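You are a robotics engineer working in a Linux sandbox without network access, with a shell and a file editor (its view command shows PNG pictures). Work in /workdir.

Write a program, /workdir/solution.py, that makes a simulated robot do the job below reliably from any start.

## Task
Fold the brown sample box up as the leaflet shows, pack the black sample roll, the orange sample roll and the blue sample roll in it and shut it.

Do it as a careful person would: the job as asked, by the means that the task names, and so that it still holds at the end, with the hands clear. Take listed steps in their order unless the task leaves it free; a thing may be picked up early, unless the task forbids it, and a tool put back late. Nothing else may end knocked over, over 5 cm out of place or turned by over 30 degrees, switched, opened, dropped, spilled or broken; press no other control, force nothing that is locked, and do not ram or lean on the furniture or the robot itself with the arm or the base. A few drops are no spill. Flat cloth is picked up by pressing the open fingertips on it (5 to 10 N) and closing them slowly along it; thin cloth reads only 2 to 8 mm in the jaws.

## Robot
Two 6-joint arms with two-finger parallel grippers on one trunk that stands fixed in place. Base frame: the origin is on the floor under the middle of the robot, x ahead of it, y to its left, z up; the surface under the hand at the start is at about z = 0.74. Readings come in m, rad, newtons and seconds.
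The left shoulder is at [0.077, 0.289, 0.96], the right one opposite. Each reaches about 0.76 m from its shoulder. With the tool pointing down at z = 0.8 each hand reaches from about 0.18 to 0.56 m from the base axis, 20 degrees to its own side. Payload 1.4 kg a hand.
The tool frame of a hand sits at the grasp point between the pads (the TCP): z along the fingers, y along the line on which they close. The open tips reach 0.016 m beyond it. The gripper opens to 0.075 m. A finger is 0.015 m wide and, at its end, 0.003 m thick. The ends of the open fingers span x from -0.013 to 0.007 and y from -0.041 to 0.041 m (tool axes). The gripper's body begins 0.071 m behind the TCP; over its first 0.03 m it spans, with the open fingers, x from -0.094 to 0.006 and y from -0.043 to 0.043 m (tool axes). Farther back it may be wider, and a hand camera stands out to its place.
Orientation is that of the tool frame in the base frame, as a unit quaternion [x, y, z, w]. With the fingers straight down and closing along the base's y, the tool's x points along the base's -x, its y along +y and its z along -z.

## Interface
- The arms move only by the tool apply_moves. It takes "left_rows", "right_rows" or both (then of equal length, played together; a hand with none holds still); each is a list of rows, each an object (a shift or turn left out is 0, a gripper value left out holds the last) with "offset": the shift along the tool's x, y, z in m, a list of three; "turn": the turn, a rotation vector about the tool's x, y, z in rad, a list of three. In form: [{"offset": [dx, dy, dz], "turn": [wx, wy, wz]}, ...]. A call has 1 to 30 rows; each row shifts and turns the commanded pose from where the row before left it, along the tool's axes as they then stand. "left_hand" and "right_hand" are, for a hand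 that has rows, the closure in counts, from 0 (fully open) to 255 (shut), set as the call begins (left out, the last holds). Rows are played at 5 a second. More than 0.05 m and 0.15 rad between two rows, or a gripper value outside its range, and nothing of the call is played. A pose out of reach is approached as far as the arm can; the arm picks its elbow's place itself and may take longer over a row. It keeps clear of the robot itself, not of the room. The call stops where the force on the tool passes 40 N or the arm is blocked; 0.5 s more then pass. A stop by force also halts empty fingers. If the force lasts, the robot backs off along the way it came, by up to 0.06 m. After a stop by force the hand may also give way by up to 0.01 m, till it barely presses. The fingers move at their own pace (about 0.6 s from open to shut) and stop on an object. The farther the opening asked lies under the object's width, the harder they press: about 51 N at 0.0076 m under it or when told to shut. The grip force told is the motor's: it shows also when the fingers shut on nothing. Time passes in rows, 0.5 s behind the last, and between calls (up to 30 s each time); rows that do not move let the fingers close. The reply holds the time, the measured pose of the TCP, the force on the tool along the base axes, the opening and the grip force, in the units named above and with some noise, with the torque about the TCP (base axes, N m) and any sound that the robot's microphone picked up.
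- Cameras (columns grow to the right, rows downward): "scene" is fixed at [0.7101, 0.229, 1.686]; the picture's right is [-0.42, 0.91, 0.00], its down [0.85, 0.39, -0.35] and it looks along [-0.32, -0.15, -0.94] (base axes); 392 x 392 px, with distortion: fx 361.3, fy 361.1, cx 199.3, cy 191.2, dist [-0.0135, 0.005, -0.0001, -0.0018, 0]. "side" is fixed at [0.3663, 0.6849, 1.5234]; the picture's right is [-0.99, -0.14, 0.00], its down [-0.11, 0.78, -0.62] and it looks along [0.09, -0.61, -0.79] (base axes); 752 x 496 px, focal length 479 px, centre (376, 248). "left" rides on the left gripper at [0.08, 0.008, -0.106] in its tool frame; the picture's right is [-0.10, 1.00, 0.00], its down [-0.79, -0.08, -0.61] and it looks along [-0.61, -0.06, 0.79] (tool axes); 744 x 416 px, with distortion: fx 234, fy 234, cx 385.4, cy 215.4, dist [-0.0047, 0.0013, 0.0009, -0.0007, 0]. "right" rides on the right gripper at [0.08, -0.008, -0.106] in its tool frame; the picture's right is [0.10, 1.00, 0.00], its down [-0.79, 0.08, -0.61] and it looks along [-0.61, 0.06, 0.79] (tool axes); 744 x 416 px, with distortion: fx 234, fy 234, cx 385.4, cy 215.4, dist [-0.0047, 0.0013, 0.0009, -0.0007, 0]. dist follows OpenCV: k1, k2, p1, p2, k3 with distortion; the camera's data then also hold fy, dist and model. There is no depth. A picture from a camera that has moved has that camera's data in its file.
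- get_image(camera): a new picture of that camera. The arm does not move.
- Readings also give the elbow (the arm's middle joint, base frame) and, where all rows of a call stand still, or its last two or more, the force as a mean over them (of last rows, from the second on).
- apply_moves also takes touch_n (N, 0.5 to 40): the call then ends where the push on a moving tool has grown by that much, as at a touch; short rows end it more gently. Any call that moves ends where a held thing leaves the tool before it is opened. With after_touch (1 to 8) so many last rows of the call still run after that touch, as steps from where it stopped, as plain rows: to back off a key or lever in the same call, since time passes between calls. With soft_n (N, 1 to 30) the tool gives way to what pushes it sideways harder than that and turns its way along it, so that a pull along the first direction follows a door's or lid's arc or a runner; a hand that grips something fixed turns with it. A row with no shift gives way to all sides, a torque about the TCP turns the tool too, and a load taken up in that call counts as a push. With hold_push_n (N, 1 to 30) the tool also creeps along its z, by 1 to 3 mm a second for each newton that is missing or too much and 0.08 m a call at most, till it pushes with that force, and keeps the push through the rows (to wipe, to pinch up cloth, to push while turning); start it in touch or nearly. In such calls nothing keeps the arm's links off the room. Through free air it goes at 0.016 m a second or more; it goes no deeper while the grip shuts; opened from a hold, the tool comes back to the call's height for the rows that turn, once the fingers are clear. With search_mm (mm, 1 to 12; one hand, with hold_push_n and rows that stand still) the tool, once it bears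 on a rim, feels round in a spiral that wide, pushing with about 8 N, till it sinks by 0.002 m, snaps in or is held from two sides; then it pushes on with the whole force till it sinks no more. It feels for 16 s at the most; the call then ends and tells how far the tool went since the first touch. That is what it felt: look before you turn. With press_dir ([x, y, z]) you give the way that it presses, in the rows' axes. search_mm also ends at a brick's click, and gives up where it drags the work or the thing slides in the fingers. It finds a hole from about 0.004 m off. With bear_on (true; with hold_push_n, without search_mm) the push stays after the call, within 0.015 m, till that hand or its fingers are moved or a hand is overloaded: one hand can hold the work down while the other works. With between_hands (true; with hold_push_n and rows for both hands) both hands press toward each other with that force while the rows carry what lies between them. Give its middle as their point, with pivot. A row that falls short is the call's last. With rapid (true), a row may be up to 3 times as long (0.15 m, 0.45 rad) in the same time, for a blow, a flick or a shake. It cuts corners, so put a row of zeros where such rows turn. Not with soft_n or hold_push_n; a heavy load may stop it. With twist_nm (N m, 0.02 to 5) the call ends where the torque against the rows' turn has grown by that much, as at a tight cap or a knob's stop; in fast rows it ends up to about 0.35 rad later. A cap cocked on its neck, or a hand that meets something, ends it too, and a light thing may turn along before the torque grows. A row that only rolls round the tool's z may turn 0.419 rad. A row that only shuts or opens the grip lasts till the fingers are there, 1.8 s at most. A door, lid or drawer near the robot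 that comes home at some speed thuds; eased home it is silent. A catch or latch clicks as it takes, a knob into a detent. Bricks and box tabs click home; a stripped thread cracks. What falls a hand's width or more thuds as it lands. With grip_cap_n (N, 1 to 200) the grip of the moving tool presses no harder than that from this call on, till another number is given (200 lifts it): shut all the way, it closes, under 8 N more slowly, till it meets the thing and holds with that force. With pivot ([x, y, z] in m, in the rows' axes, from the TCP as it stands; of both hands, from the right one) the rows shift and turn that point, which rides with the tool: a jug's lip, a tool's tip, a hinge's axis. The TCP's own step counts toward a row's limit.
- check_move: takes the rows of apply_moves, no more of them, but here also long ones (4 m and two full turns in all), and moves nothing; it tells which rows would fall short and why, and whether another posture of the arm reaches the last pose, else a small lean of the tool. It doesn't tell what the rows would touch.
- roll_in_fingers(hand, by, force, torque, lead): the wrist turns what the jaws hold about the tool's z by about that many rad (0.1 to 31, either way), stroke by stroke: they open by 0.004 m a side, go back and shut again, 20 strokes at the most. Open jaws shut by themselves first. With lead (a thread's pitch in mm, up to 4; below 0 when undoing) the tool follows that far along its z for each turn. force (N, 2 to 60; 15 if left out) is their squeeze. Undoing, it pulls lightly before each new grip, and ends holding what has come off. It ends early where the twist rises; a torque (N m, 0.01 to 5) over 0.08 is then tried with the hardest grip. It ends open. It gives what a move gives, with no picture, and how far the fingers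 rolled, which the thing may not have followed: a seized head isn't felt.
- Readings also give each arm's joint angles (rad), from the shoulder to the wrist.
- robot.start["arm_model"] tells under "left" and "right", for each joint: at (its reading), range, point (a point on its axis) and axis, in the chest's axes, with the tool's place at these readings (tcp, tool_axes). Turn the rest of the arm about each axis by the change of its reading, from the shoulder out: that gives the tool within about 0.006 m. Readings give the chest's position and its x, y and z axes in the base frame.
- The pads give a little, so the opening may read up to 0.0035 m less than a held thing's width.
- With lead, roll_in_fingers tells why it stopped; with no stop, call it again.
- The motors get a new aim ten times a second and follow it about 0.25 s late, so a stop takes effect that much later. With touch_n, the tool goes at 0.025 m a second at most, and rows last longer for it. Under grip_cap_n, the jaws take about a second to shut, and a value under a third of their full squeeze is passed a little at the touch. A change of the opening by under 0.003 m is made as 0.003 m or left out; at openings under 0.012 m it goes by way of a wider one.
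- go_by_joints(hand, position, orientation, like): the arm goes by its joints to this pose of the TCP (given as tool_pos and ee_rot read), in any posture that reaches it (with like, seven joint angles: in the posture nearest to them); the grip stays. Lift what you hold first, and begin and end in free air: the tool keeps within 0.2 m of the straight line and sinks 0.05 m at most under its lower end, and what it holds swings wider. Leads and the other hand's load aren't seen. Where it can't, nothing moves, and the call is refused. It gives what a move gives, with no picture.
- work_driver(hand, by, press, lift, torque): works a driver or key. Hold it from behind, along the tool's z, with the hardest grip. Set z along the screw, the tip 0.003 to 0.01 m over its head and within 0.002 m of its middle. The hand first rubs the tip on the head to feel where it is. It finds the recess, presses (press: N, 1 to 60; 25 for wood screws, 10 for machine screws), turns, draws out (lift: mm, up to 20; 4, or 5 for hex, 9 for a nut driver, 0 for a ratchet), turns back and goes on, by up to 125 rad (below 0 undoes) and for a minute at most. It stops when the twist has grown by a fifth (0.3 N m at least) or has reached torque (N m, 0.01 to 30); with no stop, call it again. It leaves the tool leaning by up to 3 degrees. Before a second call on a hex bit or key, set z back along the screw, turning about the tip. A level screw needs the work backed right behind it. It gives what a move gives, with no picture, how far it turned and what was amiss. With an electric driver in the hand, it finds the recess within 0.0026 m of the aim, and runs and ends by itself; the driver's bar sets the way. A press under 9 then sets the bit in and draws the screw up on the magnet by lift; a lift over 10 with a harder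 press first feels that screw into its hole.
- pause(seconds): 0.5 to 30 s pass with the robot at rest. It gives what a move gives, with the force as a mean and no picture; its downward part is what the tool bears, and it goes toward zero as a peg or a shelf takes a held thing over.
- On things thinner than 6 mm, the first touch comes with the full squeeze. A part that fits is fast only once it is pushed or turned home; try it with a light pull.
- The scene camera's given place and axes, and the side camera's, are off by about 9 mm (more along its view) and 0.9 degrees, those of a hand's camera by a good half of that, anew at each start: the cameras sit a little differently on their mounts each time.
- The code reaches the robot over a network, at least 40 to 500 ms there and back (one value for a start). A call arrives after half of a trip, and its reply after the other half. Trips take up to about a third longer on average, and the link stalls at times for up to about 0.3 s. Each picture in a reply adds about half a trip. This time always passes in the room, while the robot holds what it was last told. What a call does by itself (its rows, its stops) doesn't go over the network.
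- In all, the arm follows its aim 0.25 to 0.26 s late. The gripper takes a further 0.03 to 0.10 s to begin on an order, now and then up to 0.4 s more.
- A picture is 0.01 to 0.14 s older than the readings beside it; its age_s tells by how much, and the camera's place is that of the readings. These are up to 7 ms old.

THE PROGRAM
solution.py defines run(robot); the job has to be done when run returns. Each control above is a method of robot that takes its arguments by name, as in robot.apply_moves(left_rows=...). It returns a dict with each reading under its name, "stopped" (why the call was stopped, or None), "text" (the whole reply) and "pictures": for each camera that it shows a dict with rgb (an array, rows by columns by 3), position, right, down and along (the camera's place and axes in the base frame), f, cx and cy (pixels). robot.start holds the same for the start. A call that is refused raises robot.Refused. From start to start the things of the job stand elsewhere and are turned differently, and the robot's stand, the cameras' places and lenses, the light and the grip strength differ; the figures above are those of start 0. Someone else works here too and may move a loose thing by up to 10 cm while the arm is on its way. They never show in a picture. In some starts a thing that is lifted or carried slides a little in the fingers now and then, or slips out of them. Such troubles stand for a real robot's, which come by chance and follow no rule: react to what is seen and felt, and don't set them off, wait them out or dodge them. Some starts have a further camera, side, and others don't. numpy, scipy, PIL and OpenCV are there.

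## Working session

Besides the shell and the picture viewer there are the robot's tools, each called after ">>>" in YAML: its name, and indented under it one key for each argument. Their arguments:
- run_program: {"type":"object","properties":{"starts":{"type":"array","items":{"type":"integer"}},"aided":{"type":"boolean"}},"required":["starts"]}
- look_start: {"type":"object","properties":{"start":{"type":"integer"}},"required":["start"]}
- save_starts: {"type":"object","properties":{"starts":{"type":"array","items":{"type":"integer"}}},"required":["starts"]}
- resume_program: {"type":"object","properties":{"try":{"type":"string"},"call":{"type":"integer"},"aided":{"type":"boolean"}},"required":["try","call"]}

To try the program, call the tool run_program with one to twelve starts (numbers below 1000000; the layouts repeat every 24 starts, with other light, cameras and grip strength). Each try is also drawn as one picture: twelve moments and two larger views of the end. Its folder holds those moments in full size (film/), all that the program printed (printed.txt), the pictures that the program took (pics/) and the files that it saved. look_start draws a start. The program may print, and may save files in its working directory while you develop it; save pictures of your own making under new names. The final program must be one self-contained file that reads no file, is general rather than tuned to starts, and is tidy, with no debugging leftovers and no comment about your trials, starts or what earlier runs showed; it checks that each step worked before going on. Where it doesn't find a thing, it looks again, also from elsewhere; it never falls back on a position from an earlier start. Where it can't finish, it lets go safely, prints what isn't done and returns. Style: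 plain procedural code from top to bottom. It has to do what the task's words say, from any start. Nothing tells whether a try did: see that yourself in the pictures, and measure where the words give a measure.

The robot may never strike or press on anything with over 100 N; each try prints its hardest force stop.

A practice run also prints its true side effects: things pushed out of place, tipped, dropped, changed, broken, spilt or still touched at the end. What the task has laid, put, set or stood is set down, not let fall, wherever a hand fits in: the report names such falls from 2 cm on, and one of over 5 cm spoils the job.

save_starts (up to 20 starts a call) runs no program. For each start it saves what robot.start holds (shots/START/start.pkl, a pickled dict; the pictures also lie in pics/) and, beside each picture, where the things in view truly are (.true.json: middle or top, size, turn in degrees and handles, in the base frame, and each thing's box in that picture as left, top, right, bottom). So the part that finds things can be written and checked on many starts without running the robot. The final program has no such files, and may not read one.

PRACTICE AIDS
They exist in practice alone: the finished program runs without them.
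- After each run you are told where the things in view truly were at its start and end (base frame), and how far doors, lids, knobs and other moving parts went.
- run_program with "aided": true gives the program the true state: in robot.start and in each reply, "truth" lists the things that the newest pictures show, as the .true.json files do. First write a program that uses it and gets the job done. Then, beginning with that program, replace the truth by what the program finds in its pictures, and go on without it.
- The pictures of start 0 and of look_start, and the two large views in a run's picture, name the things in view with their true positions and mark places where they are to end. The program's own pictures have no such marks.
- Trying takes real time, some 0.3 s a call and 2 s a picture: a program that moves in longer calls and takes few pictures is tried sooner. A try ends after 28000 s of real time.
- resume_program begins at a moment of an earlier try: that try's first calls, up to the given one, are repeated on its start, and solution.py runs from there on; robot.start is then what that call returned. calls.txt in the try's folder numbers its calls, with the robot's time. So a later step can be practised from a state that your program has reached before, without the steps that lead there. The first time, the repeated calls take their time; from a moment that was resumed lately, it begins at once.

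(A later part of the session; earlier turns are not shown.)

```bash
cd /workdir; cat src/g_lid.py exp/see.py mk; cat tools/lg.py tools/L.py tools/mont.py
```

```text
# ------------------------------------------------------------------ the back wall, and the lid's wings and flap

WINGS = ('right lid wing', 'left lid wing')
NOSE = spin(X, 25, np.array([0, -0.088, 0]))


def front_holds():
    tools = np.array([tip_at((u, -0.083, 0.018), downward(yaw, pitch)) for pitch in (15, 0, 28)
                      for u in (0, -0.03) for yaw in (0, 180)])
    return np.stack([tools, tools @ BACK, shift(-0.015 * Z) @ tools, NOSE @ tools], 1)


def hold_front(work):
    """Grip the finished front wall and press it on the table, clear of the poses at which the left hand will work."""
    ways = front_holds()
    index, suits = best_way('right', ways, arm_balls('left', now.box @ work))
    print('front hold', index, suits)
    now.hold = ways[index, 0]
    take('right', now.hold)
    bear_down()


def bear_down():
    move('right', pushing('right', now.hold, -14 * Z), step=0.012)


def led(panel, grip, stages):
    """Tool poses that lead a held panel through stages of the back wall's angle and its own."""
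    return [frame(panel, {**now.folds, 'back wall': back - now.folds['lid'], panel: angle}) @ grip for back, angle in stages]


def with_ends(tools):
    return [tools[0] @ BACK, *tools, tools[-1] @ BACK]


def swing_ways():
    stages = [(tilt, 0) for tilt in (45, 58, 70, 83, 97, 80, 62)]
    first = NOSE @ frame('lid flap', {**now.folds, 'lid flap': now.folds['lid flap'] + 15})
    return np.array([with_ends([first @ grip, *led('lid flap', grip, stages)])
                     for grip in grips_on((0, 0.3), -90 + np.array([0, 15, -15, 30, -30]))])


def raise_back_wall():
    """The right hand tips the box forward, so that the left can take the lid by its flap and swing it up."""
    index, suits = best_way('left', swing_ways())
    print('swing', index, suits)
    _, first, *tools, clear = swing_ways()[index]
    move('right', *[command_for('right', shift(0.003 * Z) @ blend(now.hold, NOSE @ now.hold, part)) for part in (0, 1)])
    flat, now.box = now.box, now.box @ NOSE
    take('left', inverse(NOSE) @ first)
    tell('  taken', 'left')
    now.seen['left'], now.box = now.seen['left'] @ inverse(NOSE), flat
    move('left', command_for('left', blend(first, tools[0], 0.5)))
    move('right', command_for('right', now.hold))
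    bear_down()
    turn_held(tools, clear, 2, 30)


def turn_held(tools, clear, back, seconds):
    """Lead a held panel through these poses; keep it a while at the one before the last few, which bring it back."""
    for tool in tools[:-back]:
        move('left', command_for('left', tool)); tell('  ', 'left')
    settle('left', command_for('left', tools[-back - 1])); tell('  settled', 'left')
    for _ in range(seconds // 30):
        wait(30)
    tell('  held', 'left')
    move('left', *[command_for('left', tool) for tool in tools[-back:]])
    set_jaws('left', 0.025)
    move('left', command_for('left', clear))
    look('left')


def lid_tilt():
    return now.folds['back wall'] + now.folds['lid']


def wing_ways(wing, last):
    su, first, rest = np.sign(PANELS[wing][1][0]), now.folds[wing] + 10, lid_tilt()
    grips = [(True, 20), (True, 10), (True, 30), (True, 0), (False, 35), (False, 48)]
    turns = first + (last - first) * np.array([0, 0.2, 0.4, 0.6, 0.8, 1, 0.8])
    return np.array([with_ends(led(wing, grips_on((0.094 * su, 0.257), [-90 - su * slant])[int((su > 0) == camera_in)],
                                   zip(rest + rise * np.array([0, 0.5, 0.9, 1, 1, 1, 1, 0.6]), [*turns, 0.61 * last])))
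                     for camera_in, slant in grips for rise in (15, 0, 30)])


def flap_ways(rest):
    first = now.folds['lid flap'] + 15
    return np.array([with_ends(led('lid flap', grip, [*zip(np.linspace(rest, low, 6), np.linspace(first, 148, 6)),
                                                     (low + 10, 115), (rest - 5, 90)]))
                     for low in (28, 20) for grip in grips_on((0, 0.3), -90 + np.array([0, 15, -15, 30, -30]))])


def fold_in_air(ways, seconds):
    """Take a panel of the raised lid by its faces, turn it well past square and keep it there a while."""
    index, suits = best_way('left', ways, arm_balls('right', reading('right')))
    print('air', index, suits)
    _, first, *tools, clear = ways[index]
    take('left', first, 0.045)
    tell('  taken', 'left')
    turn_held(tools, clear, 2, seconds)


def shift_held(*needs):
    """Carry the box by its front wall to where it suits the needs."""
    needs = (*needs, ('right', np.array([[now.hold, shift(-0.015 * Z) @ now.hold]])))
    if min(room(now.box), *[best_way(hand, ways)[1] for hand, ways in needs]) < 0.15:
        move('right', command_for('right', now.hold))
        carry_for('right', now.hold, *needs)
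        bear_down()


# ------------------------------------------------------------------ shutting the lid

def lid_push(first, last, lean, aside):
    """The shut fingers follow one spot on the back of the lid."""
    tools, pushes = [], []
    for tilt in np.arange(first, last + 1, 3):
        back = min(0.8 * tilt, 86)
        lid = frame('lid', {'back wall': back, 'lid': tilt - back})
        leant = np.interp(tilt, (60, 130), (lean, 22))
        spot = (0, 0.25, -0.002 - 0.04 * max(sin(110 - tilt - leant), 0))
        tools.append(tip_at(carried(lid, spot), spin(-X, leant) @ downward(0, aside)))
        pushes.append(lid[:3, :3] @ (Z - np.interp(tilt, (60, 100, 140, 175), (0, 0.5, 0.5, 0)) * Y))
    return np.array(tools), np.array(pushes)


LID_PUSHES = [(lean, aside) for lean in (48, 38) for aside in (10, 0, 25)]


def lid_push_ways():
    ways = [lid_push(35, 180, *each)[0][::8] for each in LID_PUSHES]
    return np.array([[shift(0, 0.06, 0.07) @ way[0], shift(0.03 * Y) @ way[0], *way] for way in ways])


def push_lid(last):
    index, suits = best_way('left', lid_push_ways())
    print('push', index, suits)
    tools, pushes = lid_push(lid_tilt(), last, *LID_PUSHES[index])
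    approach('left', shift(0, 0.06, 0.07) @ tools[0], 0, 0.98)
    move('left', command_for('left', shift(0.035 * Y) @ tools[0]))
    lead('left', tools, pushes, 2, 6)
    return tools


def bend_lid_up():
    """While the box is still held, bend the lid well forward, so that it will stand nearly upright."""
    tools = push_lid(124)
    wait(30); tell('  held', 'left')
    move('left', *[command_for('left', tool) for tool in (*tools[:4:-5], shift(0, 0.05, 0.05) @ tools[5])])
    look('left')


def stop_ways():
    tools = np.array([tip_at((0, -0.094, 0.014), leaning(yaw, -90 + aside, lean))
                      for lean in (35, 25) for aside in (0, -25, 25) for yaw in (0, 90, 45)])
    return np.stack([tools, shift(0, -0.02, 0.06) @ tools], 1)


def shut_lid():
    stop, above = stop_ways()[best_way('right', stop_ways())[0]]
    approach('right', above, 0)
    settle('right', command_for('right', stop))
    tools = push_lid(180)
    look('right'); mark('down')
    if now.folds['lid'] < 65:
        return
    if carried(in_box('left'), TIP)[2] > 0.052:
        move('left', pushing('left', tools[-4], -3 * Z), step=0.012)
        settle('right', command_for('right', shift(0, -0.004, 0.039) @ stop))
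        for push in (0.008, 0.016, 0.024):
            move('right', pushing('right', shift(0, push, 0.039) @ stop, 2 * Y), step=0.008); tell(f'  tuck {push}', 'right')
            move('left', pushing('left', tools[-1], -5 * Z), step=0.008); tell('  ', 'left')
            if carried(in_box('left'), TIP)[2] < 0.052:
                break
        move('right', command_for('right', shift(0, -0.01, 0.039) @ stop))
    for push in (5, 10, 16, 24):
        move('left', pushing('left', tools[-1], -push * Z), step=0.012); tell(f'  press {push}', 'left')
    look('right'); mark('pressed')
    wait(20)
    for tool in tools[:-14:-3]:
        move('left', command_for('left', shift(0.004 * Z) @ tool), step=0.012); tell('  ease', 'left')

# ---------------------------------------------------------------- model of the box
CARD=0.003
def mirrored(pts): return [(-u,v) for u,v in pts[::-1]]
def across(pts): return pts+mirrored(pts)
SIDE=[(.0815,-.0832),(.1198,-.0832),(.1198,.0832),(.0815,.0832)]
FEAR=[(.085,-.0832),(.085,-.1325),(.1085,-.1325),(.118,-.114),(.118,-.0832)]
BEAR=[(.118,.0832),(.118,.109),(.1085,.1285),(.085,.1285),(.085,.0832)]
WING=[(.077,.1295),(.085,.132),(.093,.138),(.1015,.1505),(.107,.164),(.107,.2697),(.077,.280)]
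TAB=[(.029,-.169),(.029,-.172),(.061,-.172),(.061,-.169)]
# name: parent, point on the hinge, hinge axis, convex pieces
PANELS={'floor':(None,None,None,[across([(.0815,-.0866),(.0815,.0866)])]),
 'RS':('floor',(.0815,0),(0,-1),[SIDE]),'LS':('floor',(-.0815,0),(0,1),[mirrored(SIDE)]),
 'RFE':('RS',(0,-.0832),(-1,0),[FEAR]),'LFE':('LS',(0,-.0832),(-1,0),[mirrored(FEAR)]),
 'RBE':('RS',(0,.0832),(1,0),[BEAR]),'LBE':('LS',(0,.0832),(1,0),[mirrored(BEAR)]),
 'FW':('floor',(0,-.0866),(-1,0),[across([(.083,-.1247),(.083,-.0866)])]),
 'WT':('FW',(0,-.1247),(-1,0),[across([(.080,-.1315),(.080,-.1247)])]),
 'IW':('WT',(0,-.1315),(-1,0),[across([(.076,-.169),(.079,-.1315)]),TAB,mirrored(TAB)]),
 'BW':('floor',(0,.0866),(1,0),[across([(.0815,.0866),(.0815,.1244)])]),
 'LID':('BW',(0,.1244),(1,0),[across([(.077,.1244),(.077,.2875)])]),
 'FL':('LID',(0,.2875),(1,0),[across([(.072,.2875),(.061,.3175)])]),
 'RW':('LID',(.077,0),(0,-1),[WING]),'LW':('LID',(-.077,0),(0,1),[mirrored(WING)])}
def frames(A):
    F={}
    for k,(par,pt,ax,_) in PANELS.items():
        if par is None: F[k]=(np.zeros(3),np.eye(3)); continue
        c=np.array([*pt,CARD/2]); R=(Rx(rad(A.get(k,0))*ax[0]) if ax[0] else Ry(rad(A.get(k,0))*ax[1])); p0,R0=F[par]
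        F[k]=(p0+R0@(c-R@c),R0@R)
    return F
def at(A,k,p): o,R=frames(A)[k]; return o+np.asarray(p)@R.T
def rim_points():
    out={}
    for k,(_,_,_,pieces) in PANELS.items():
        P=[];D=[]
        for poly in pieces:
            poly=np.array(poly)
            for a,b in zip(poly,np.roll(poly,-1,0)):
                L=np.linalg.norm(b-a); n=int(L/0.005)
                for t in (np.arange(n)+.5)/max(n,1):
                    for z in (0,CARD): P.append([*(a+t*(b-a)),z]); D.append([*((b-a)/L),0])
        out[k]=(np.array(P),np.array(D))
    return out
RIM=rim_points()
def project(cam,X):
    d=np.asarray(X)-cam['position']; z=np.maximum(d@cam['along'],0.01); x=d@cam['right']/z; y=d@cam['down']/z
    k=cam.get('dist',np.zeros(5)); r2=np.minimum(x*x+y*y,4); f=1+k[0]*r2+k[1]*r2*r2
    return np.stack([cam['f']*(x*f+2*k[2]*x*y+k[3]*(r2+2*x*x))+cam['cx'],cam.get('fy',cam['f'])*(y*f+k[2]*(r2+2*y*y)+2*k[3]*x*y)+cam['cy']],-1)
def ray(cam,px):
    K=np.array([[cam['f'],0,cam['cx']],[0,cam.get('fy',cam['f']),cam['cy']],[0,0,1.]])
    n=cv2.undistortPoints(np.array(px,float).reshape(-1,1,2),K,np.array(cam.get('dist',np.zeros(5)),float)).reshape(-1,2)
    return n[:,:1]*cam['right']+n[:,1:]*cam['down']+cam['along']
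def fill(mask,cam,X,val=1,k=1):
    X=np.asarray(X); z=(X-cam['position'])@cam['along']-0.015
    if z.max()<=0: return
    if z.min()<0: X=np.array([a for a,s in zip(X,z) if s>0]+[a+(b-a)*s/(s-t) for a,s in zip(X,z) if s>0 for b,t in zip(X,z) if t<=0])
    q=(project(cam,X)+.5)*k-.5
    cv2.fillConvexPoly(mask,cv2.convexHull(np.clip(q*16,-3e5,3e5).astype(np.int32)),val,shift=4)
def silhouette(cam,box,A,k=1,names=PANELS):
    h,w=cam['rgb'].shape[:2]; m=np.zeros((h*k,w*k),np.uint8); F=frames(A)
    for n in names:
        o,R=F[n]
        for poly in PANELS[n][3]: fill(m,cam,box[0]+(o+np.array([(u,v,z) for u,v in poly for z in (0,CARD)])@R.T)@box[1].T,1,k)
    return m
def sample(im,q): return cv2.remap(im,q[...,0].astype(np.float32),q[...,1].astype(np.float32),cv2.INTER_LINEAR,borderMode=cv2.BORDER_CONSTANT)
def colours(cam,white=(1,1,1)):
    im=cv2.GaussianBlur(cam['rgb'].astype(np.float32),(0,0),0.8)/np.float32(white)+2
    a=np.log(im[...,0]/im[...,1]); b=np.log(im[...,1]/im[...,2]); v=im.mean(2)
    card=np.clip((a-.03)/.08,0,1)*np.clip((b-.08)/.08,0,1)*np.clip((v-35)/15,0,1)*np.clip((.45-a)/.1,0,1)
    green=np.clip((-a-.05)/.08,0,1)*np.clip((b+.05)/.08,0,1)
    return card,green,im[...,0]-im[...,1]
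def moved(box,A,free,x):
    return (box[0]+x[:3],Rot.from_rotvec(x[3:6]).as_matrix()@box[1]),{**A,**{k:A.get(k,0)+np.degrees(t) for k,t in zip(free,x[6:])}}
def fit(views,box,A,free={},sd=(.02,.02,.02,.08,.08,.1),reach=(40,25,14,8,5,4,3),dbg=None):
    "views: (camera, card, green, redness, hidden); free: hinge -> doubt in degrees"
    x=np.zeros(6+len(free)); prior=np.diag(1/np.r_[sd,rad(list(free.values()))])
    def points(x,sel):
        b,a=moved(box,A,free,x); F=frames(a)
        return b[0]+np.vstack([F[k][0]+RIM[k][0]@F[k][1].T for k in PANELS])[sel]@b[1].T
    for L in reach:
        b,a=moved(box,A,free,x); F=frames(a); X=points(x,slice(None)); D=np.vstack([RIM[k][1]@F[k][1].T for k in PANELS])@b[1].T
        obs=[]; tried=0
        for cam,card,green,red,hidden in views:
            m=silhouette(cam,b,a,2).astype(np.float32); q=project(cam,X); t=project(cam,X+D*.001)-q; ln=np.linalg.norm(t,axis=1); n=t[:,::-1]*[1,-1]/(ln[:,None]+1e-9)
            s=sample(m,2*(q[:,None]+np.array([-2.5,-.9,.9,2.5])[:,None]*n[:,None])+.5)
            fwd=(s[:,0]>.9)&(s[:,1]>.9)&(s[:,2:].sum(1)<.3); bwd=(s[:,3]>.9)&(s[:,2]>.9)&(s[:,:2].sum(1)<.3); n[bwd]*=-1
            h,w=card.shape
            ok=(fwd|bwd)&((X-cam['position'])@cam['along']>.03)&(q>3).all(1)&(q<[w-4,h-4]).all(1)&(ln>.08)&(sample(hidden,q[:,None])[:,0]<.5)
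            i=np.flatnonzero(ok); tried+=len(i)
            if not len(i): continue
            o=np.arange(-L-4,L+5); line=q[i,None]+o[:,None]*n[i,None]; free_=1-sample(hidden,line)
            c=sample(card,line)*free_; g=sample(green,line)*free_; r=sample(red,line)
            sc=(c[:,:-8]+c[:,1:-7]+c[:,2:-6])*(g[:,6:-2]+g[:,7:-1]+g[:,8:])/9; grad=r[:,3:-5]-r[:,5:-3]
            val=np.where(sc>.3,grad*(1-.4*np.abs(o[4:-4])/L),0); j=val.argmax(1); k=np.arange(len(i)); good=val[k,j]>0
            gr=np.maximum(r[:,:-2]-r[:,2:],0)[k[:,None],j[:,None]+np.arange(1,6)]**2+1e-9
            d=o[j+4]+(gr*np.arange(-2,3)).sum(1)/gr.sum(1)
            i,d=i[good],d[good]; obs.append((cam,i,n[i],q[i]+d[:,None]*n[i],np.minimum(1,np.sqrt(ln[i]*5/4))))
        found=sum(len(o[1]) for o in obs)
        if found<12: return None
        def res(x):
            X=points(x,slice(None)); return np.concatenate([((project(cam,X[i])-e)*n).sum(1) for cam,i,n,e,_ in obs])
        w0=np.concatenate([o[4] for o in obs]); r=res(x); J=np.array([(res(x+d*1e-5)-r)/1e-5 for d in np.eye(len(x))]).T; dx=np.zeros(len(x))
        for c in (L,L/2,L/4,L/4):
            w=w0/np.sqrt(1+((r+J@dx)/c)**2)/(L/2)
            H=np.vstack([J*w[:,None],prior]); dx=np.linalg.lstsq(H,-np.r_[r*w,prior@x],rcond=None)[0]
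        x=x+dx; r=r+J@dx
    b,a=moved(box,A,free,x)
    if dbg is not None: dbg+=obs
    return {'box':b,'A':a,'found':int((np.abs(r)<1.5).sum()),'tried':tried,'rms':float(np.sqrt(np.mean(np.minimum(r*r,4)))),'sd':np.sqrt(np.diag(np.linalg.inv(H.T@H)))}
# ---------------------------------------------------------------- the gripper in its own camera
FINGER=[(.006,0,.016),(-.005,0,.016),(.006,.0025,.016),(-.005,.0025,.016),(.007,.008,-.014),(.008,.026,-.056),(.008,0,-.056),(-.052,0,-.032),(-.052,.012,-.032),(-.052,.026,-.056),(-.052,0,-.056)]
BODY=[(x,y,z) for x in (-.094,.008) for y in (-.045,.045) for z in (-.067,-.16)]
def gripper_mask(cam,pose,w,grow=3):
    m=np.zeros(cam['rgb'].shape[:2],np.uint8); p,R=pose
    for s in (1,-1): fill(m,cam,p+np.array([(x,s*(y+w/2),z) for x,y,z in FINGER])@R.T)
    fill(m,cam,p+np.array(BODY)@R.T)
    return cv2.dilate(m,np.ones((2*grow+1,)*2,np.uint8)) if grow else m
MOUNT={h:(np.array([.08,.008*s,-.106]),Rot.from_matrix(np.array([[-.1*s,1,0],[-.79,-.08*s,-.61],[-.609,-.06*s,.791]]).T).as_matrix()) for h,s in (('left',1),('right',-1))}
def toolof(h,cam):
    R=Rot.from_matrix(np.array([cam['right'],cam['down'],cam['along']]).T@MOUNT[h][1].T).as_matrix()
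    return cam['position']-R@MOUNT[h][0],R
def find_tips(cam,pose,w):
    "shift of the fingers (tool axes) against where the camera's given place puts them, and the camera's white"
    p,R=pose; im=cam['rgb'].astype(np.float32)
    core=cv2.erode(gripper_mask(cam,pose,w,0),np.ones((25,25),np.uint8))>0; grey=np.median(im[core],0); white=grey/grey.mean()
    im=cv2.GaussianBlur(im/white,(0,0),0.6); light=im.mean(2)+(im.max(2)-im.min(2)); logl=np.log(light+5)
    edge=[((.006,.00255+.181*t,.016-t),(0,.181,-1),(0,1,0)) for t in np.arange(.002,.026,.0015)]+[((x,0,.0159),(1,0,0),(0,-1,0)) for x in np.arange(-.0035,.0045,.001)]
    edge+=[((-.0045-t,0,.016-t),(1,0,1),(0,-1,0)) for t in np.arange(.002,.014,.0015)]+[((.006,y,.016),(0,1,0),(1,0,1)) for y in (.001,.0013,.0016)]
    X,D,O=[np.vstack([np.array([e[k] for e in edge])*[1,s,1]+(k==0)*np.array([0,s*w/2,0]) for s in (1,-1)]) for k in range(3)]
    to_px=lambda X:project(cam,p+X@R.T)
    q=to_px(X); n=(to_px(X+D*1e-3)-q)[:,::-1]*[1,-1]; n/=np.linalg.norm(n,axis=1)[:,None]; n*=np.sign(((to_px(X+O*1e-3)-q)*n).sum(1))[:,None]
    grid=np.stack(np.meshgrid(*[np.arange(-.015,.0151,.0012)]*3),-1).reshape(-1,1,3); q=to_px(X[::2]+grid)
    d=grid[np.clip(sample(logl,q+2*n[::2])-sample(logl,q-2*n[::2]),-.5,.5).mean(1).argmax(),0]
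    for L in (4,2.5,2):
        q=to_px(X+d); o=np.arange(-L-1,L+1.01,.25); g=sample(light,q[:,None]+o[:,None]*n[:,None]); g=np.maximum(g[:,8:]-g[:,:-8],0)
        g=np.maximum(g-.6*g.max(1)[:,None],0)+1e-9; r=(g*o[4:-4]).sum(1)/g.sum(1)
        J=np.array([((to_px(X+d+e*1e-4)-q)*n).sum(1)/1e-4 for e in np.eye(3)]).T; step=np.zeros(3)
        for _ in range(4): wt=1/np.sqrt(1+((r-J@step)/.4)**2); step=np.linalg.lstsq(J*wt[:,None],r*wt,rcond=None)[0]
        d=d+step
    return d,white,float(np.percentile(np.abs(r-J@step),80))
#!/usr/bin/env python3
# ./mk EXP [RUN MARK [CALL]]
import sys,glob,base64,pickle
src=''.join(open(f).read() for f in sorted(glob.glob('/workdir/src/[a-y]_*.py')))
st=''
if len(sys.argv)>2:
    a=sys.argv[2].split(':'); d=glob.glob(f'/workdir/runs/{int(a[0]):03d}_'+('start'+a[1] if a[1:] else '*'))[0]; n,now,TR=pickle.load(open(f'{d}/state_{sys.argv[3]}.pkl','rb'))
    if len(sys.argv)>4:
        f=open(d+'/log.pkl','rb'); n=int(sys.argv[4])
        while True:
            e=pickle.load(f)
            if e[0]==n: now['command'],TR=e[3],e[4]; break
    st=base64.b64encode(pickle.dumps((n,now,TR))).decode(); print('resume',d.split('/')[-1],n)
src+='\nOLDSRC=%r\nSTATE=%r\n'%(open('/workdir/exp/lib.py').read()+open('/workdir/exp/see.py').read(),st)+open('/workdir/src/z_dev.py').read()+open(f'/workdir/exp/{sys.argv[1]}.py').read()
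compile(src,'s','exec'); open('/workdir/solution.py','w').write(src)
exec(open('/workdir/tools/N.py').read())
h=sys.argv[4] if len(sys.argv)>4 else 'left'; W=sys.argv[5].split(',') if len(sys.argv)>5 else SH.values()
for n,name,r,c,TR in readlog(rundir(int(sys.argv[1].split(":")[0]),"start"+sys.argv[1].split(":")[1] if ":" in sys.argv[1] else "")):
    if int(sys.argv[2])<=n<=int(sys.argv[3]) and 'left_tool_pos' in r:
        now.reply=r; B=tbox(TR); T=inverse(B)@reading(h); C=inverse(B)@c[h]; i=lambda v:str(np.round(v).astype(int).tolist()).replace(' ','')
        print(n,i(carried(T,TIP)*1000),i(ypr(T)),'c',i(carried(C,TIP)*1000),i(ypr(C)),'w%.0f g%.0f'%(opening(h)*1000,r[h+'_grasp_force']),'F',i(B[:3,:3].T@r[h+'_contact_force']),' '.join(f'{SH[k]}{v:.0f}' for k,v in tfolds(TR).items() if abs(v)>2 and SH[k] in W),'e%.2f'%ease(h,c[h],floor=0),(r['stopped'] or '')[:20])
import sys,json,pickle,glob,os
sys.path.insert(0,'/workdir/tools')
exec(open('/workdir/exp/lib.py').read()); exec(open('/workdir/exp/see.py').read())
from cam import load
from kin import readlog
def start(s): return pickle.load(open(f'/workdir/shots/{s}/start.pkl','rb'))
def rpose(r,h): return np.array(r[h+'_tool_pos']),Rot.from_quat(r[h+'_ee_rot']).as_matrix()
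POSES=json.load(open('/workdir/tools/poses.json'))
def truebox(s):
    x,y,a=POSES[str(s)] if isinstance(POSES,dict) else POSES[s]; return np.array([x,y,Z0]),Rz(a)
def outline(im,m,col):
    k=im.shape[0]/m.shape[0]; m=cv2.resize(m.astype(np.float32),im.shape[1::-1])>.5
    cv2.drawContours(im,cv2.findContours(m.astype(np.uint8),cv2.RETR_LIST,cv2.CHAIN_APPROX_NONE)[0],-1,col,1)
def tile(I,c,name='a'):
    while len(I)%c: I.append(0*I[0])
    cv2.imwrite(f'/workdir/v/{name}.png',np.vstack([np.hstack(I[i:i+c]) for i in range(0,len(I),c)]))
def rundir(n): return sorted(glob.glob(f'/workdir/runs/{n:03d}_*'))[0]
def runpics(n,cams=('left','right')):
    "(name, hand, cam, reply, cmd, truth) for each hand picture of a run"
    d=rundir(n); log=readlog(d+'/log.pkl'); th={}; T=[]
    for r,c in log:
        tr=r.get('truth') or []; tr=tr['things'] if isinstance(tr,dict) else tr
        th={**th,**{t['name'].replace('brown sample box','').strip():t for t in tr}}; T.append(th)
    last=0
    for f in sorted(glob.glob(d+'/pics/*.png')):
        h=f[:-4].split('_')[-1]
        if h not in cams or '/000_' in f: continue
        cam=load(f); off=np.array([.08,.008 if h=='left' else -.008,-.106])
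        e=[np.linalg.norm(rpose(r,h)[0]+rpose(r,h)[1]@off-cam['position'])+(0 if 'age' in r['text'] or 'icture' in r['text'] else .0003)+(1 if i<=last else 0)+i*1e-6 for i,(r,c) in enumerate(log)]
        last=i=int(np.argmin(e)); yield f.split('/')[-1][:-4],h,cam,log[i][0],log[i][1],T[i]
def thbox(th): return np.r_[th['']['centre'][:2],Z0],Rz(rad(th['']['yaw']))
def thA(th): return {SH[k]:t['now'] for k,t in th.items() if k in SH}
def ypr(R):
    M=R@T0; return np.degrees([np.arctan2(-M[0,1],M[1,1]),-np.arctan2(-M[2,0],M[2,2]),np.arcsin(M[2,1])])
import cv2,glob,numpy as np,sys
# mont.py run [idx...] : montage of the program's pictures
d=sorted(glob.glob(f'/workdir/runs/{int(sys.argv[1]):03d}_*'))[0]
f=[x for x in sorted(glob.glob(d+'/pics/*.png')) if '/000_' not in x]
sc=1.0;cols=2;idx=[]
for a in sys.argv[2:]:
    if a.startswith('s'): sc=float(a[1:])
    elif a.startswith('c'): cols=int(a[1:])
    elif ':' in a: idx+=list(range(len(f)))[slice(*[int(t) if t else None for t in a.split(':')])]
    else: idx.append(int(a))
if idx: f=[f[i] for i in idx]
I=[]
for x in f:
    im=cv2.imread(x)
    if 'left' in x[-9:] or 'right' in x[-10:]: im=im[::-1,::-1]
    o=np.zeros((416,744,3),np.uint8); h,w=min(416,im.shape[0]),min(744,im.shape[1]); o[:h,:w]=im[-h:,:w]
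    o=cv2.resize(o,None,fx=sc,fy=sc,interpolation=cv2.INTER_AREA if sc<1 else cv2.INTER_CUBIC)
    cv2.putText(o,x.split('/')[-1][:-4],(3,14),0,0.5,(0,0,255),2); I.append(o)
while len(I)%cols: I.append(0*I[0])
cv2.imwrite('/workdir/v/a.png',np.vstack([np.hstack(I[i:i+cols]) for i in range(0,len(I),cols)]))
print(len(f))
```

```bash
cd /workdir; cat runs/065_start21/out.txt | cut -c1-260; ls runs | tail -8
```

```text
tips left [-0.9049 -1.3214  2.6608] 0.43
tips right [-8.3695 -0.0379  2.3815] 0.54
21 drag_to  box 0.386 0.123 0 tip[-107,87,48] w54.9 F[-1,0,-3]
21 MARK placed  box 0.386 0.123 0
heave 8 0.49
hold 0 0.6
29 hold_down  box 0.386 0.122 0 tip[-98,-40,3] w0.0 F[-3,0,23]
38   nudged LS25 RS3 BW7 box 0.378 0.123 0 tilt25 tip[80,17,93] w34.7 F[10,-2,2]
39   back LS4 box 0.385 0.124 1 tilt4 tip[123,18,41] w33.9 F[6,0,-1]
41   low  box 0.386 0.124 1 tilt1 tip[120,17,8] w33.9 F[5,0,2]
42   3.5  box 0.386 0.124 1 tilt2 tip[99,18,9] w34.3 F[7,0,0]
43   8.0 LS4 box 0.385 0.124 1 tilt4 tip[98,18,17] w34.3 F[5,0,-1]
44   15.0 LS11 BW3 box 0.384 0.124 1 tilt11 tip[96,17,40] w34.3 F[10,-1,-2]
45   25.0 LS20 BW5 box 0.381 0.124 1 tilt20 tip[87,17,72] w34.3 F[2,0,-1]
46   35.0 LS29 RS3 BW8 box 0.375 0.124 1 tilt29 tip[74,16,102] w34.3 F[5,0,-1]
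47   45.0 LS38 RS4 BW11 box 0.368 0.123 0 tilt39 tip[56,16,131] w34.3 F[7,-1,0]
48   55.0 LS47 RS4 BW13 box 0.359 0.122 -1 tilt48 tip[33,13,155] w34.3 F[6,-1,0]
49   64.0 LS56 RS4 BW13 box 0.349 0.121 -2 tilt57 tip[8,11,176] w34.3 F[4,1,0]
50   shut LS58 RS22 BW13 box 0.346 0.120 -3 tilt59 tip[5,11,177] w2.1 F[4,0,2]
52   held LS59 RS19 BW14 box 0.344 0.120 -3 tilt61 tip[3,13,179] w2.1 F[1,-2,2]
53    LS39 RS38 BW8 box 0.368 0.122 -1 tilt40 tip[50,14,137] w2.1 F[-3,2,1]
57 MARK heaved LS33 RS79 box 0.376 0.120 -1 tilt1
carry [0.4025 0.13   0.    ] 0.39
59   there LS33 RS141 box 0.419 0.115 0 tip[74,6,39] w3.2 F[0,1,10]
62   settled LS33 RS147 box 0.420 0.116 1 tip[71,10,33] w2.4 F[-1,-3,12]
carry [ 0.465  0.13  10.   ] 0.54
68 fold_held_side LS33 RS86 box 0.458 0.121 6
68 MARK rs LS33 RS86 box 0.458 0.121 6
side 4 1.45
78 take=True LS46 RS86 box 0.457 0.121 6 tip[-97,1,17] w2.1 F[-1,-1,1]
carry [ 0.34  0.13 55.  ] -0.06
82   there LS141 RS86 box 0.340 0.142 54 tilt3 tip[-63,5,26] w2.4 F[-3,7,9]
85   settled LS146 RS86 box 0.338 0.141 54 tip[-65,5,15] w2.4 F[2,-1,4]
carry [0.39 0.13 0.  ] 0.5
91 fold_held_side LS88 RS86 box 0.395 0.137 -2
91 MARK sides LS88 RS86 box 0.395 0.137 -2
91 move_box_for LS88 RS86 LBE-13 RBE-18 box 0.395 0.137 -2
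ear 150 0 0.6
ear 150 1 0.58
hold 0 0.6
98 hold_down LS88 RS86 LBE-13 RBE-18 box 0.395 0.137 -2 tip[-2,-115,3] w0.0 F[-1,-1,20]
ear 150 0 0.6
107 take=True LS87 RS86 RBE-18 box 0.394 0.137 -2 tip[-85,117,25] w2.1 F[0,-1,1]
108   there LS88 RS86 LBE148 RBE-18 box 0.397 0.139 -3 tip[-72,45,21] w2.1 F[2,-5,-2]
112   settled LS88 RS86 LBE151 RBE-18 box 0.397 0.139 -3 tip[-64,50,23] w2.1 F[1,-5,-3]
117 ear LS87 RS86 LBE90 RBE-18 box 0.397 0.139 -3 tip[-49,84,69] w24.8 F[0,-1,-2]
ear 150 1 0.58
126 take=False LS87 RS74 LBE90 RBE-15 box 0.397 0.139 -3 tip[100,119,30] w0.0 F[-1,0,0]
129 ear LS87 RS82 LBE90 box 0.397 0.139 -3 tip[40,84,69] w24.8 F[4,-1,-1]
ear 150 1 0.58
138 take=True LS87 RS71 LBE90 RBE11 box 0.397 0.139 -3 tip[85,116,32] w2.1 F[-1,1,1]
139   there LS87 RS80 LBE90 RBE150 box 0.397 0.139 -3 tip[72,58,33] w1.8 F[3,0,0]
143   settled LS87 RS78 LBE90 RBE151 box 0.397 0.139 -3 tip[72,53,33] w1.8 F[-1,-2,8]
148 ear LS87 RS80 LBE90 RBE90 box 0.397 0.139 -3 tip[45,84,68] w24.8 F[-1,1,-2]
151 MARK be LS87 RS80 LBE90 RBE90 box 0.397 0.139 -3
160 take=True LS87 RS80 LFE-13 RFE-13 box 0.398 0.139 -4 tip[-82,-32,18] w2.1 F[0,0,0]
carry [ 0.34 -0.02 15.  ] 0.49
164 move_box_for LS85 RS80 LFE-13 RFE-13 box 0.354 -0.010 13
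ear 144 0 0.6
ear 144 3 0.53
hold 1 0.6
171 hold_down LS85 RS80 LFE-13 RFE-13 box 0.354 -0.010 13 tip[-5,120,1] w0.0 F[0,2,21]
ear 144 0 0.6
180 take=True LS84 RS80 LFE3 RFE-13 box 0.350 -0.011 11 tip[-88,-115,24] w2.1 F[0,-1,1]
181   there LS83 RS80 LFE144 RFE-13 box 0.350 -0.011 11 tilt1 tip[-60,-47,36] w2.1 F[3,6,6]
184   settled LS84 RS80 LFE143 RFE-13 box 0.350 -0.011 11 tilt1 tip[-64,-57,26] w2.1 F[-1,0,-1]
189 ear LS84 RS80 LFE85 RFE-13 box 0.351 -0.012 11 tip[-45,-83,68] w24.8 F[-1,0,-2]
ear 144 0 0.6
198 take=True LS84 RS80 LFE85 box 0.351 -0.012 11 tip[88,-118,26] w2.1 F[1,0,2]
199   there LS84 RS83 LFE85 RFE145 box 0.351 -0.012 11 tilt2 tip[72,-74,34] w2.1 F[-7,-8,2]
203   settled LS84 RS81 LFE85 RFE145 box 0.351 -0.012 11 tilt1 tip[68,-58,28] w2.1 F[1,-1,4]
208 ear LS84 RS81 LFE85 RFE86 box 0.351 -0.012 11 tip[49,-87,82] w24.8 F[0,0,-1]
211 MARK fe LS84 RS81 LFE85 RFE86 box 0.351 -0.012 11
220 take=True LS84 RS81 LFE85 RFE86 box 0.352 -0.012 11 tip[86,28,24] w2.1 F[-2,2,1]
carry [ 0.39 -0.02 10.  ] 0.58
224 move_box_for LS84 RS81 LFE85 RFE86 box 0.391 -0.009 8
tip 3 0.58
234 take=True LS83 RS81 LFE85 RFE86 box 0.390 -0.009 8 tip[-84,-49,18] w2.1 F[-1,-1,0]
235   tip LS84 RS81 LFE85 RFE86 FW9 box 0.389 -0.012 9 tilt10 tip[-84,-54,23] w2.1 F[2,3,0]
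236   tip LS84 RS81 LFE85 RFE86 FW19 box 0.390 -0.018 9 tilt21 tip[-86,-60,29] w2.1 F[4,5,1]
237   tip LS84 RS81 LFE85 RFE86 FW31 box 0.392 -0.026 9 tilt31 tip[-86,-66,32] w2.1 F[2,4,2]
238   tip LS84 RS81 LFE85 RFE86 FW42 box 0.393 -0.037 9 tilt42 tip[-86,-74,36] w2.1 F[1,3,3]
239   tip LS84 RS81 LFE85 RFE86 FW53 box 0.395 -0.049 9 tilt53 tip[-87,-80,39] w2.1 F[1,2,5]
carry [0.4025 0.03   5.    ] 0.58
245 tip_box LS83 RS81 LFE85 RFE86 FW28 box 0.401 0.028 4 tip[-87,-33,56] w35.0 F[-3,-5,-1]
245 MARK strip LS83 RS81 LFE85 RFE86 FW28 box 0.401 0.028 4
245 move_box_for LS83 RS81 LFE85 RFE86 FW28 box 0.401 0.028 4
roll 0 0.6
hold 0 0.6
253 hold_down LS83 RS81 LFE85 RFE86 FW28 box 0.401 0.028 4 tip[-4,35,-1] w0.0 F[0,1,24]
260   (18, 0, 0) [ -30. -180.   11.] LS83 RS81 LFE85 RFE86 FW28 box 0.401 0.028 4 tip[-32,-203,15] w50.0 F[-8,-9,17]
261   (36, 1, 1) [ -30. -169.   32.] LS83 RS81 LFE85 RFE86 FW34 box 0.401 0.028 4 tip[-33,-179,26] w50.0 F[-1,-3,-1]
262   (55, 3, 2) [ -30. -151.   50.] LS83 RS81 LFE85 RFE86 FW53 WT6 IW5 box 0.401 0.028 4 tip[-30,-153,49] w50.0 F[-4,-3,0]
263   (76, 6, 4) [ -30. -124.   63.] LS83 RS81 LFE87 RFE87 FW78 WT7 IW5 box 0.401 0.028 4 tip[-30,-125,61] w50.0 F[-3,-4,-3]
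264   (88, 14, 9) [ -30. -102.   64.] LS82 RS81 LFE104 RFE102 FW92 WT11 IW8 box 0.401 0.028 4 tip[-31,-106,64] w49.7 F[-3,-6,0]
265   (89, 35, 12) [-30. -89.  60.] LS82 RS81 LFE116 RFE111 FW93 WT37 IW12 box 0.401 0.028 4 tip[-32,-94,60] w49.7 F[-5,-7,4]
266   ready 1.5 LS82 RS81 LFE116 RFE111 FW93 WT63 IW12 box 0.401 0.028 4 tip[-31,-89,53] w50.0 F[-2,-6,5]
267   down 1.5 LS82 RS82 LFE117 RFE111 FW93 WT58 IW32 box 0.401 0.028 4 tip[-32,-90,48] w49.7 F[-5,-7,24]
268   ready 0.0 LS82 RS82 LFE108 RFE108 FW92 WT61 IW26 box 0.401 0.028 4 tip[-30,-90,50] w50.0 F[3,1,3]
269   down 0.0 LS82 RS82 LFE106 RFE106 FW92 WT54 IW45 box 0.401 0.028 4 tip[-31,-91,46] w49.7 F[-4,-6,24]
270   ready -1.5 LS83 RS83 LFE98 RFE98 FW91 WT58 IW37 box 0.401 0.028 4 tip[-29,-92,48] w50.0 F[2,1,2]
271   down -1.5 LS86 RS86 LFE89 RFE89 FW88 WT64 IW96 box 0.401 0.028 4 tip[-41,-98,9] w50.4 F[2,2,3]
272 pinch LS88 RS88 LFE90 RFE90 FW90 WT68 IW112 box 0.401 0.028 4 tip[-39,-88,12] w8.4 F[-4,-3,3]
274 aside LS88 RS88 LFE90 RFE90 FW90 WT68 IW112 box 0.401 0.028 4 tip[-38,-87,14] w9.1 F[-2,1,5]
274 MARK pinch LS88 RS88 LFE90 RFE90 FW90 WT68 IW112 box 0.401 0.028 4
press 31 -0.06
281   push 5 LS88 RS88 LFE90 RFE90 FW90 WT67 IW113 box 0.404 0.031 4 tip[56,-77,36] w0.0 F[-8,7,3]
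282   push 12 LS88 RS88 LFE90 RFE90 FW90 WT67 IW113 box 0.404 0.031 4 tip[56,-77,34] w0.0 F[-1,0,11]
283   push 20 LS88 RS88 LFE90 RFE90 FW90 WT67 IW113 box 0.404 0.031 4 tip[56,-76,32] w0.0 F[1,-2,18]
284   push 28 LS88 RS88 LFE90 RFE90 FW90 WT67 IW113 box 0.404 0.031 4 tip[55,-74,28] w0.0 F[0,-1,25]
   | 285 stopped in row 5 (left hand): the arm was blocked; the commanded pose is now the 
285   push 35 LS88 RS88 LFE90 RFE90 FW90 WT68 IW112 box 0.404 0.030 4 tip[55,-78,36] w0.0 F[-4,4,1]
291 MARK fw LS88 RS88 LFE86 RFE86 FW57 WT39 IW83 box 0.407 0.032 5 tilt10
063_start4
064_start0
064_start23
064_start4
065_start21
065_start3
065_start7
065_start8
```

```bash
cd /workdir
python3 tools/lg.py 65:21 274 286 left FW,WT,IW; python3 tools/lg.py 65:21 118 126 left RS,RBE; cat tools/N.py tools/t.py; ls runs/065_start21/pics | grep png | tail -12
```

```text
274 [-5,27,2] [2,-1,-19] c [-39,77,-62] [2,-4,-6] w0 g45 F [1,-1,23] FW90 WT68 IW112 e1.00 
275 [-11,24,81] [2,-1,-19] c [-8,24,82] [2,-1,-19] w0 g44 F [-1,0,-2] FW90 WT67 IW113 e1.00 
276 [62,-88,89] [-60,20,-10] c [62,-88,87] [-60,19,-11] w0 g45 F [-8,7,0] FW90 WT67 IW113 e0.05 
278 [61,-93,65] [-60,19,-9] c [60,-95,68] [-60,20,-9] w0 g44 F [-1,1,1] FW90 WT67 IW113 e0.21 
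279 [61,-96,71] [-60,20,-9] c [60,-97,72] [-60,20,-9] w0 g44 F [-5,5,-1] FW90 WT67 IW113 e0.24 
280 [60,-95,68] [-60,20,-9] c [60,-96,69] [-60,20,-9] w0 g45 F [7,-6,-1] FW90 WT67 IW113 e0.25 
281 [57,-91,48] [-59,19,-9] c [53,-85,31] [-59,16,-9] w0 g45 F [-8,7,3] FW90 WT67 IW113 e0.29 
282 [57,-91,46] [-59,18,-9] c [42,-68,2] [-58,11,-9] w0 g45 F [-1,0,11] FW90 WT67 IW113 e0.33 
283 [57,-90,44] [-59,18,-9] c [27,-48,-30] [-58,6,-9] w0 g44 F [1,-2,18] FW90 WT67 IW113 e0.38 
284 [56,-88,40] [-59,18,-9] c [10,-26,-59] [-57,0,-9] w0 g45 F [0,-1,25] FW90 WT67 IW113 e0.43 
285 [56,-91,49] [-59,19,-9] c [-6,-5,-82] [-57,-5,-9] w0 g45 F [-4,4,1] FW90 WT68 IW112 e0.47 stopped in row 5 (le
118 [-49,83,67] [2,-10,-1] c [-48,83,69] [2,-10,-1] w30 g0 F [1,0,-1] RS86 RBE-18 e1.00 
119 [99,124,75] [-92,12,-4] c [98,125,69] [-93,12,-4] w30 g0 F [4,0,1] RS86 RBE-18 e1.00 
121 [98,121,53] [-91,13,-3] c [97,120,51] [-91,13,-3] w30 g0 F [3,0,0] RS86 RBE-18 e1.00 
122 [96,120,50] [-91,13,-3] c [96,120,50] [-91,13,-3] w30 g0 F [6,0,0] RS86 RBE-18 e1.00 
123 [96,119,50] [-91,13,-3] c [97,121,51] [-91,13,-3] w30 g0 F [-2,1,1] RS86 RBE-18 e1.00 
125 [99,114,29] [-91,13,-2] c [96,114,25] [-91,13,-3] w30 g0 F [-4,1,1] RS86 RBE-18 e1.00 
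126 [101,118,30] [-91,12,-2] c [96,114,25] [-91,13,-3] w0 g45 F [-1,0,0] RS74 RBE-15 e1.00 
import sys,glob,pickle,json
sys.path.insert(0,'/workdir/tools')
exec(''.join(open(f).read() for f in sorted(glob.glob('/workdir/src/[a-y]_*.py'))))
np.set_printoptions(precision=3,suppress=True,linewidth=200)
SH={'left side':'LS','right side':'RS','left front ear':'LFE','right front ear':'RFE','left back ear':'LBE','right back ear':'RBE','front wall':'FW','wall top':'WT','inner wall':'IW','back wall':'BW','lid':'LID','lid flap':'FL','left lid wing':'LW','right lid wing':'RW'}
def rundir(n,s=''): return sorted(glob.glob(f'/workdir/runs/{n:03d}_*{s}'))[0]
def readlog(d):
    out=[]
    with open(d+'/log.pkl','rb') as f:
        while True:
            try: out.append(pickle.load(f))
            except EOFError: return out
def ypr(T):
    M=T[:3,:3]*[-1,1,-1]; return np.degrees([np.arctan2(-M[0,1],M[1,1]),-np.arctan2(-M[2,0],M[2,2]),np.arcsin(M[2,1])])
def tbox(TR): return lying(*TR['']['centre'][:2],TR['']['yaw'])
def tfolds(TR): return {k:TR[k]['now'] if k in TR else 0 for k in SH}
def tile(I,c,name='a'):
    while len(I)%c: I.append(0*I[0])
    cv2.imwrite(f'/workdir/v/{name}.png',np.vstack([np.hstack(I[i:i+c]) for i in range(0,len(I),c)]))
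exec(open('/workdir/tools/N.py').read())
import time
now.folds={k:0 for k in PANELS}; now.folds.update({'left side':82,'right side':82,'left front ear':80,'right front ear':80,'left back ear':80,'right back ear':80}); now.box=lying(.4,.1,0)
room=lambda b:np.ones(b.shape[:-2])
def show(name,*needs):
    t=time.time(); w=rate_places(*needs).reshape(PLACE_GRID.shape[:3]); print(name,'%.1fs'%(time.time()-t),'x:',*PLACE_GRID[2::2,0,0,0].round(3))
    for j in range(0,w.shape[1],2):
        if w[:,j].max()>.1: print('  y%.2f'%PLACE_GRID[0,j,0,1],*['%.1f/%3d'%(w[i,j].max(),PLACE_GRID[i,j,w[i,j].argmax(),2]) if w[i,j].max()>.1 else '   .   ' for i in range(2,w.shape[0],2)])
def why(hand,box,way):
    for T in box@way:
        a,sp,b=posture(hand,T); hull=carried(T,HULL); w=carried(T,WRIST)
        print(a.round(2),'spare%.3f'%sp,'hullz%.3f wz%.3f hx%.3f wx%.3f'%(hull[:,2].min()-TABLE,w[2]-TABLE,hull[:,0].min(),w[0]),'e%.2f'%ease(hand,T))
def span(name,*needs,lim=.25):
    w=rate_places(*needs).reshape(PLACE_GRID.shape[:3]); print(name,'n=%d'%(w>lim).sum(),'  x:',*PLACE_GRID[2::2,0,0,0].round(3))
    Yw=PLACE_GRID[0,0,:,2]
    def cell(r):
        i=np.flatnonzero(r>lim)
        if not len(i): return '   .    '
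        g=max(np.split(i,np.flatnonzero(np.diff(i)>1)+1),key=len); return '%3d:%-3d '%(Yw[g[0]],Yw[g[-1]])
    for j in range(0,w.shape[1],2):
        if w[2::2,j].max()>lim: print('  y%.2f'%PLACE_GRID[0,j,0,1],''.join(cell(w[i,j]) for i in range(2,w.shape[0],2)))
246_left.png
250_left.png
257_left.png
261_right.png
265_right.png
279_right.png
284_left.png
291_right.png
313_left.png
323_right.png
325_left.png
328_right.png
```

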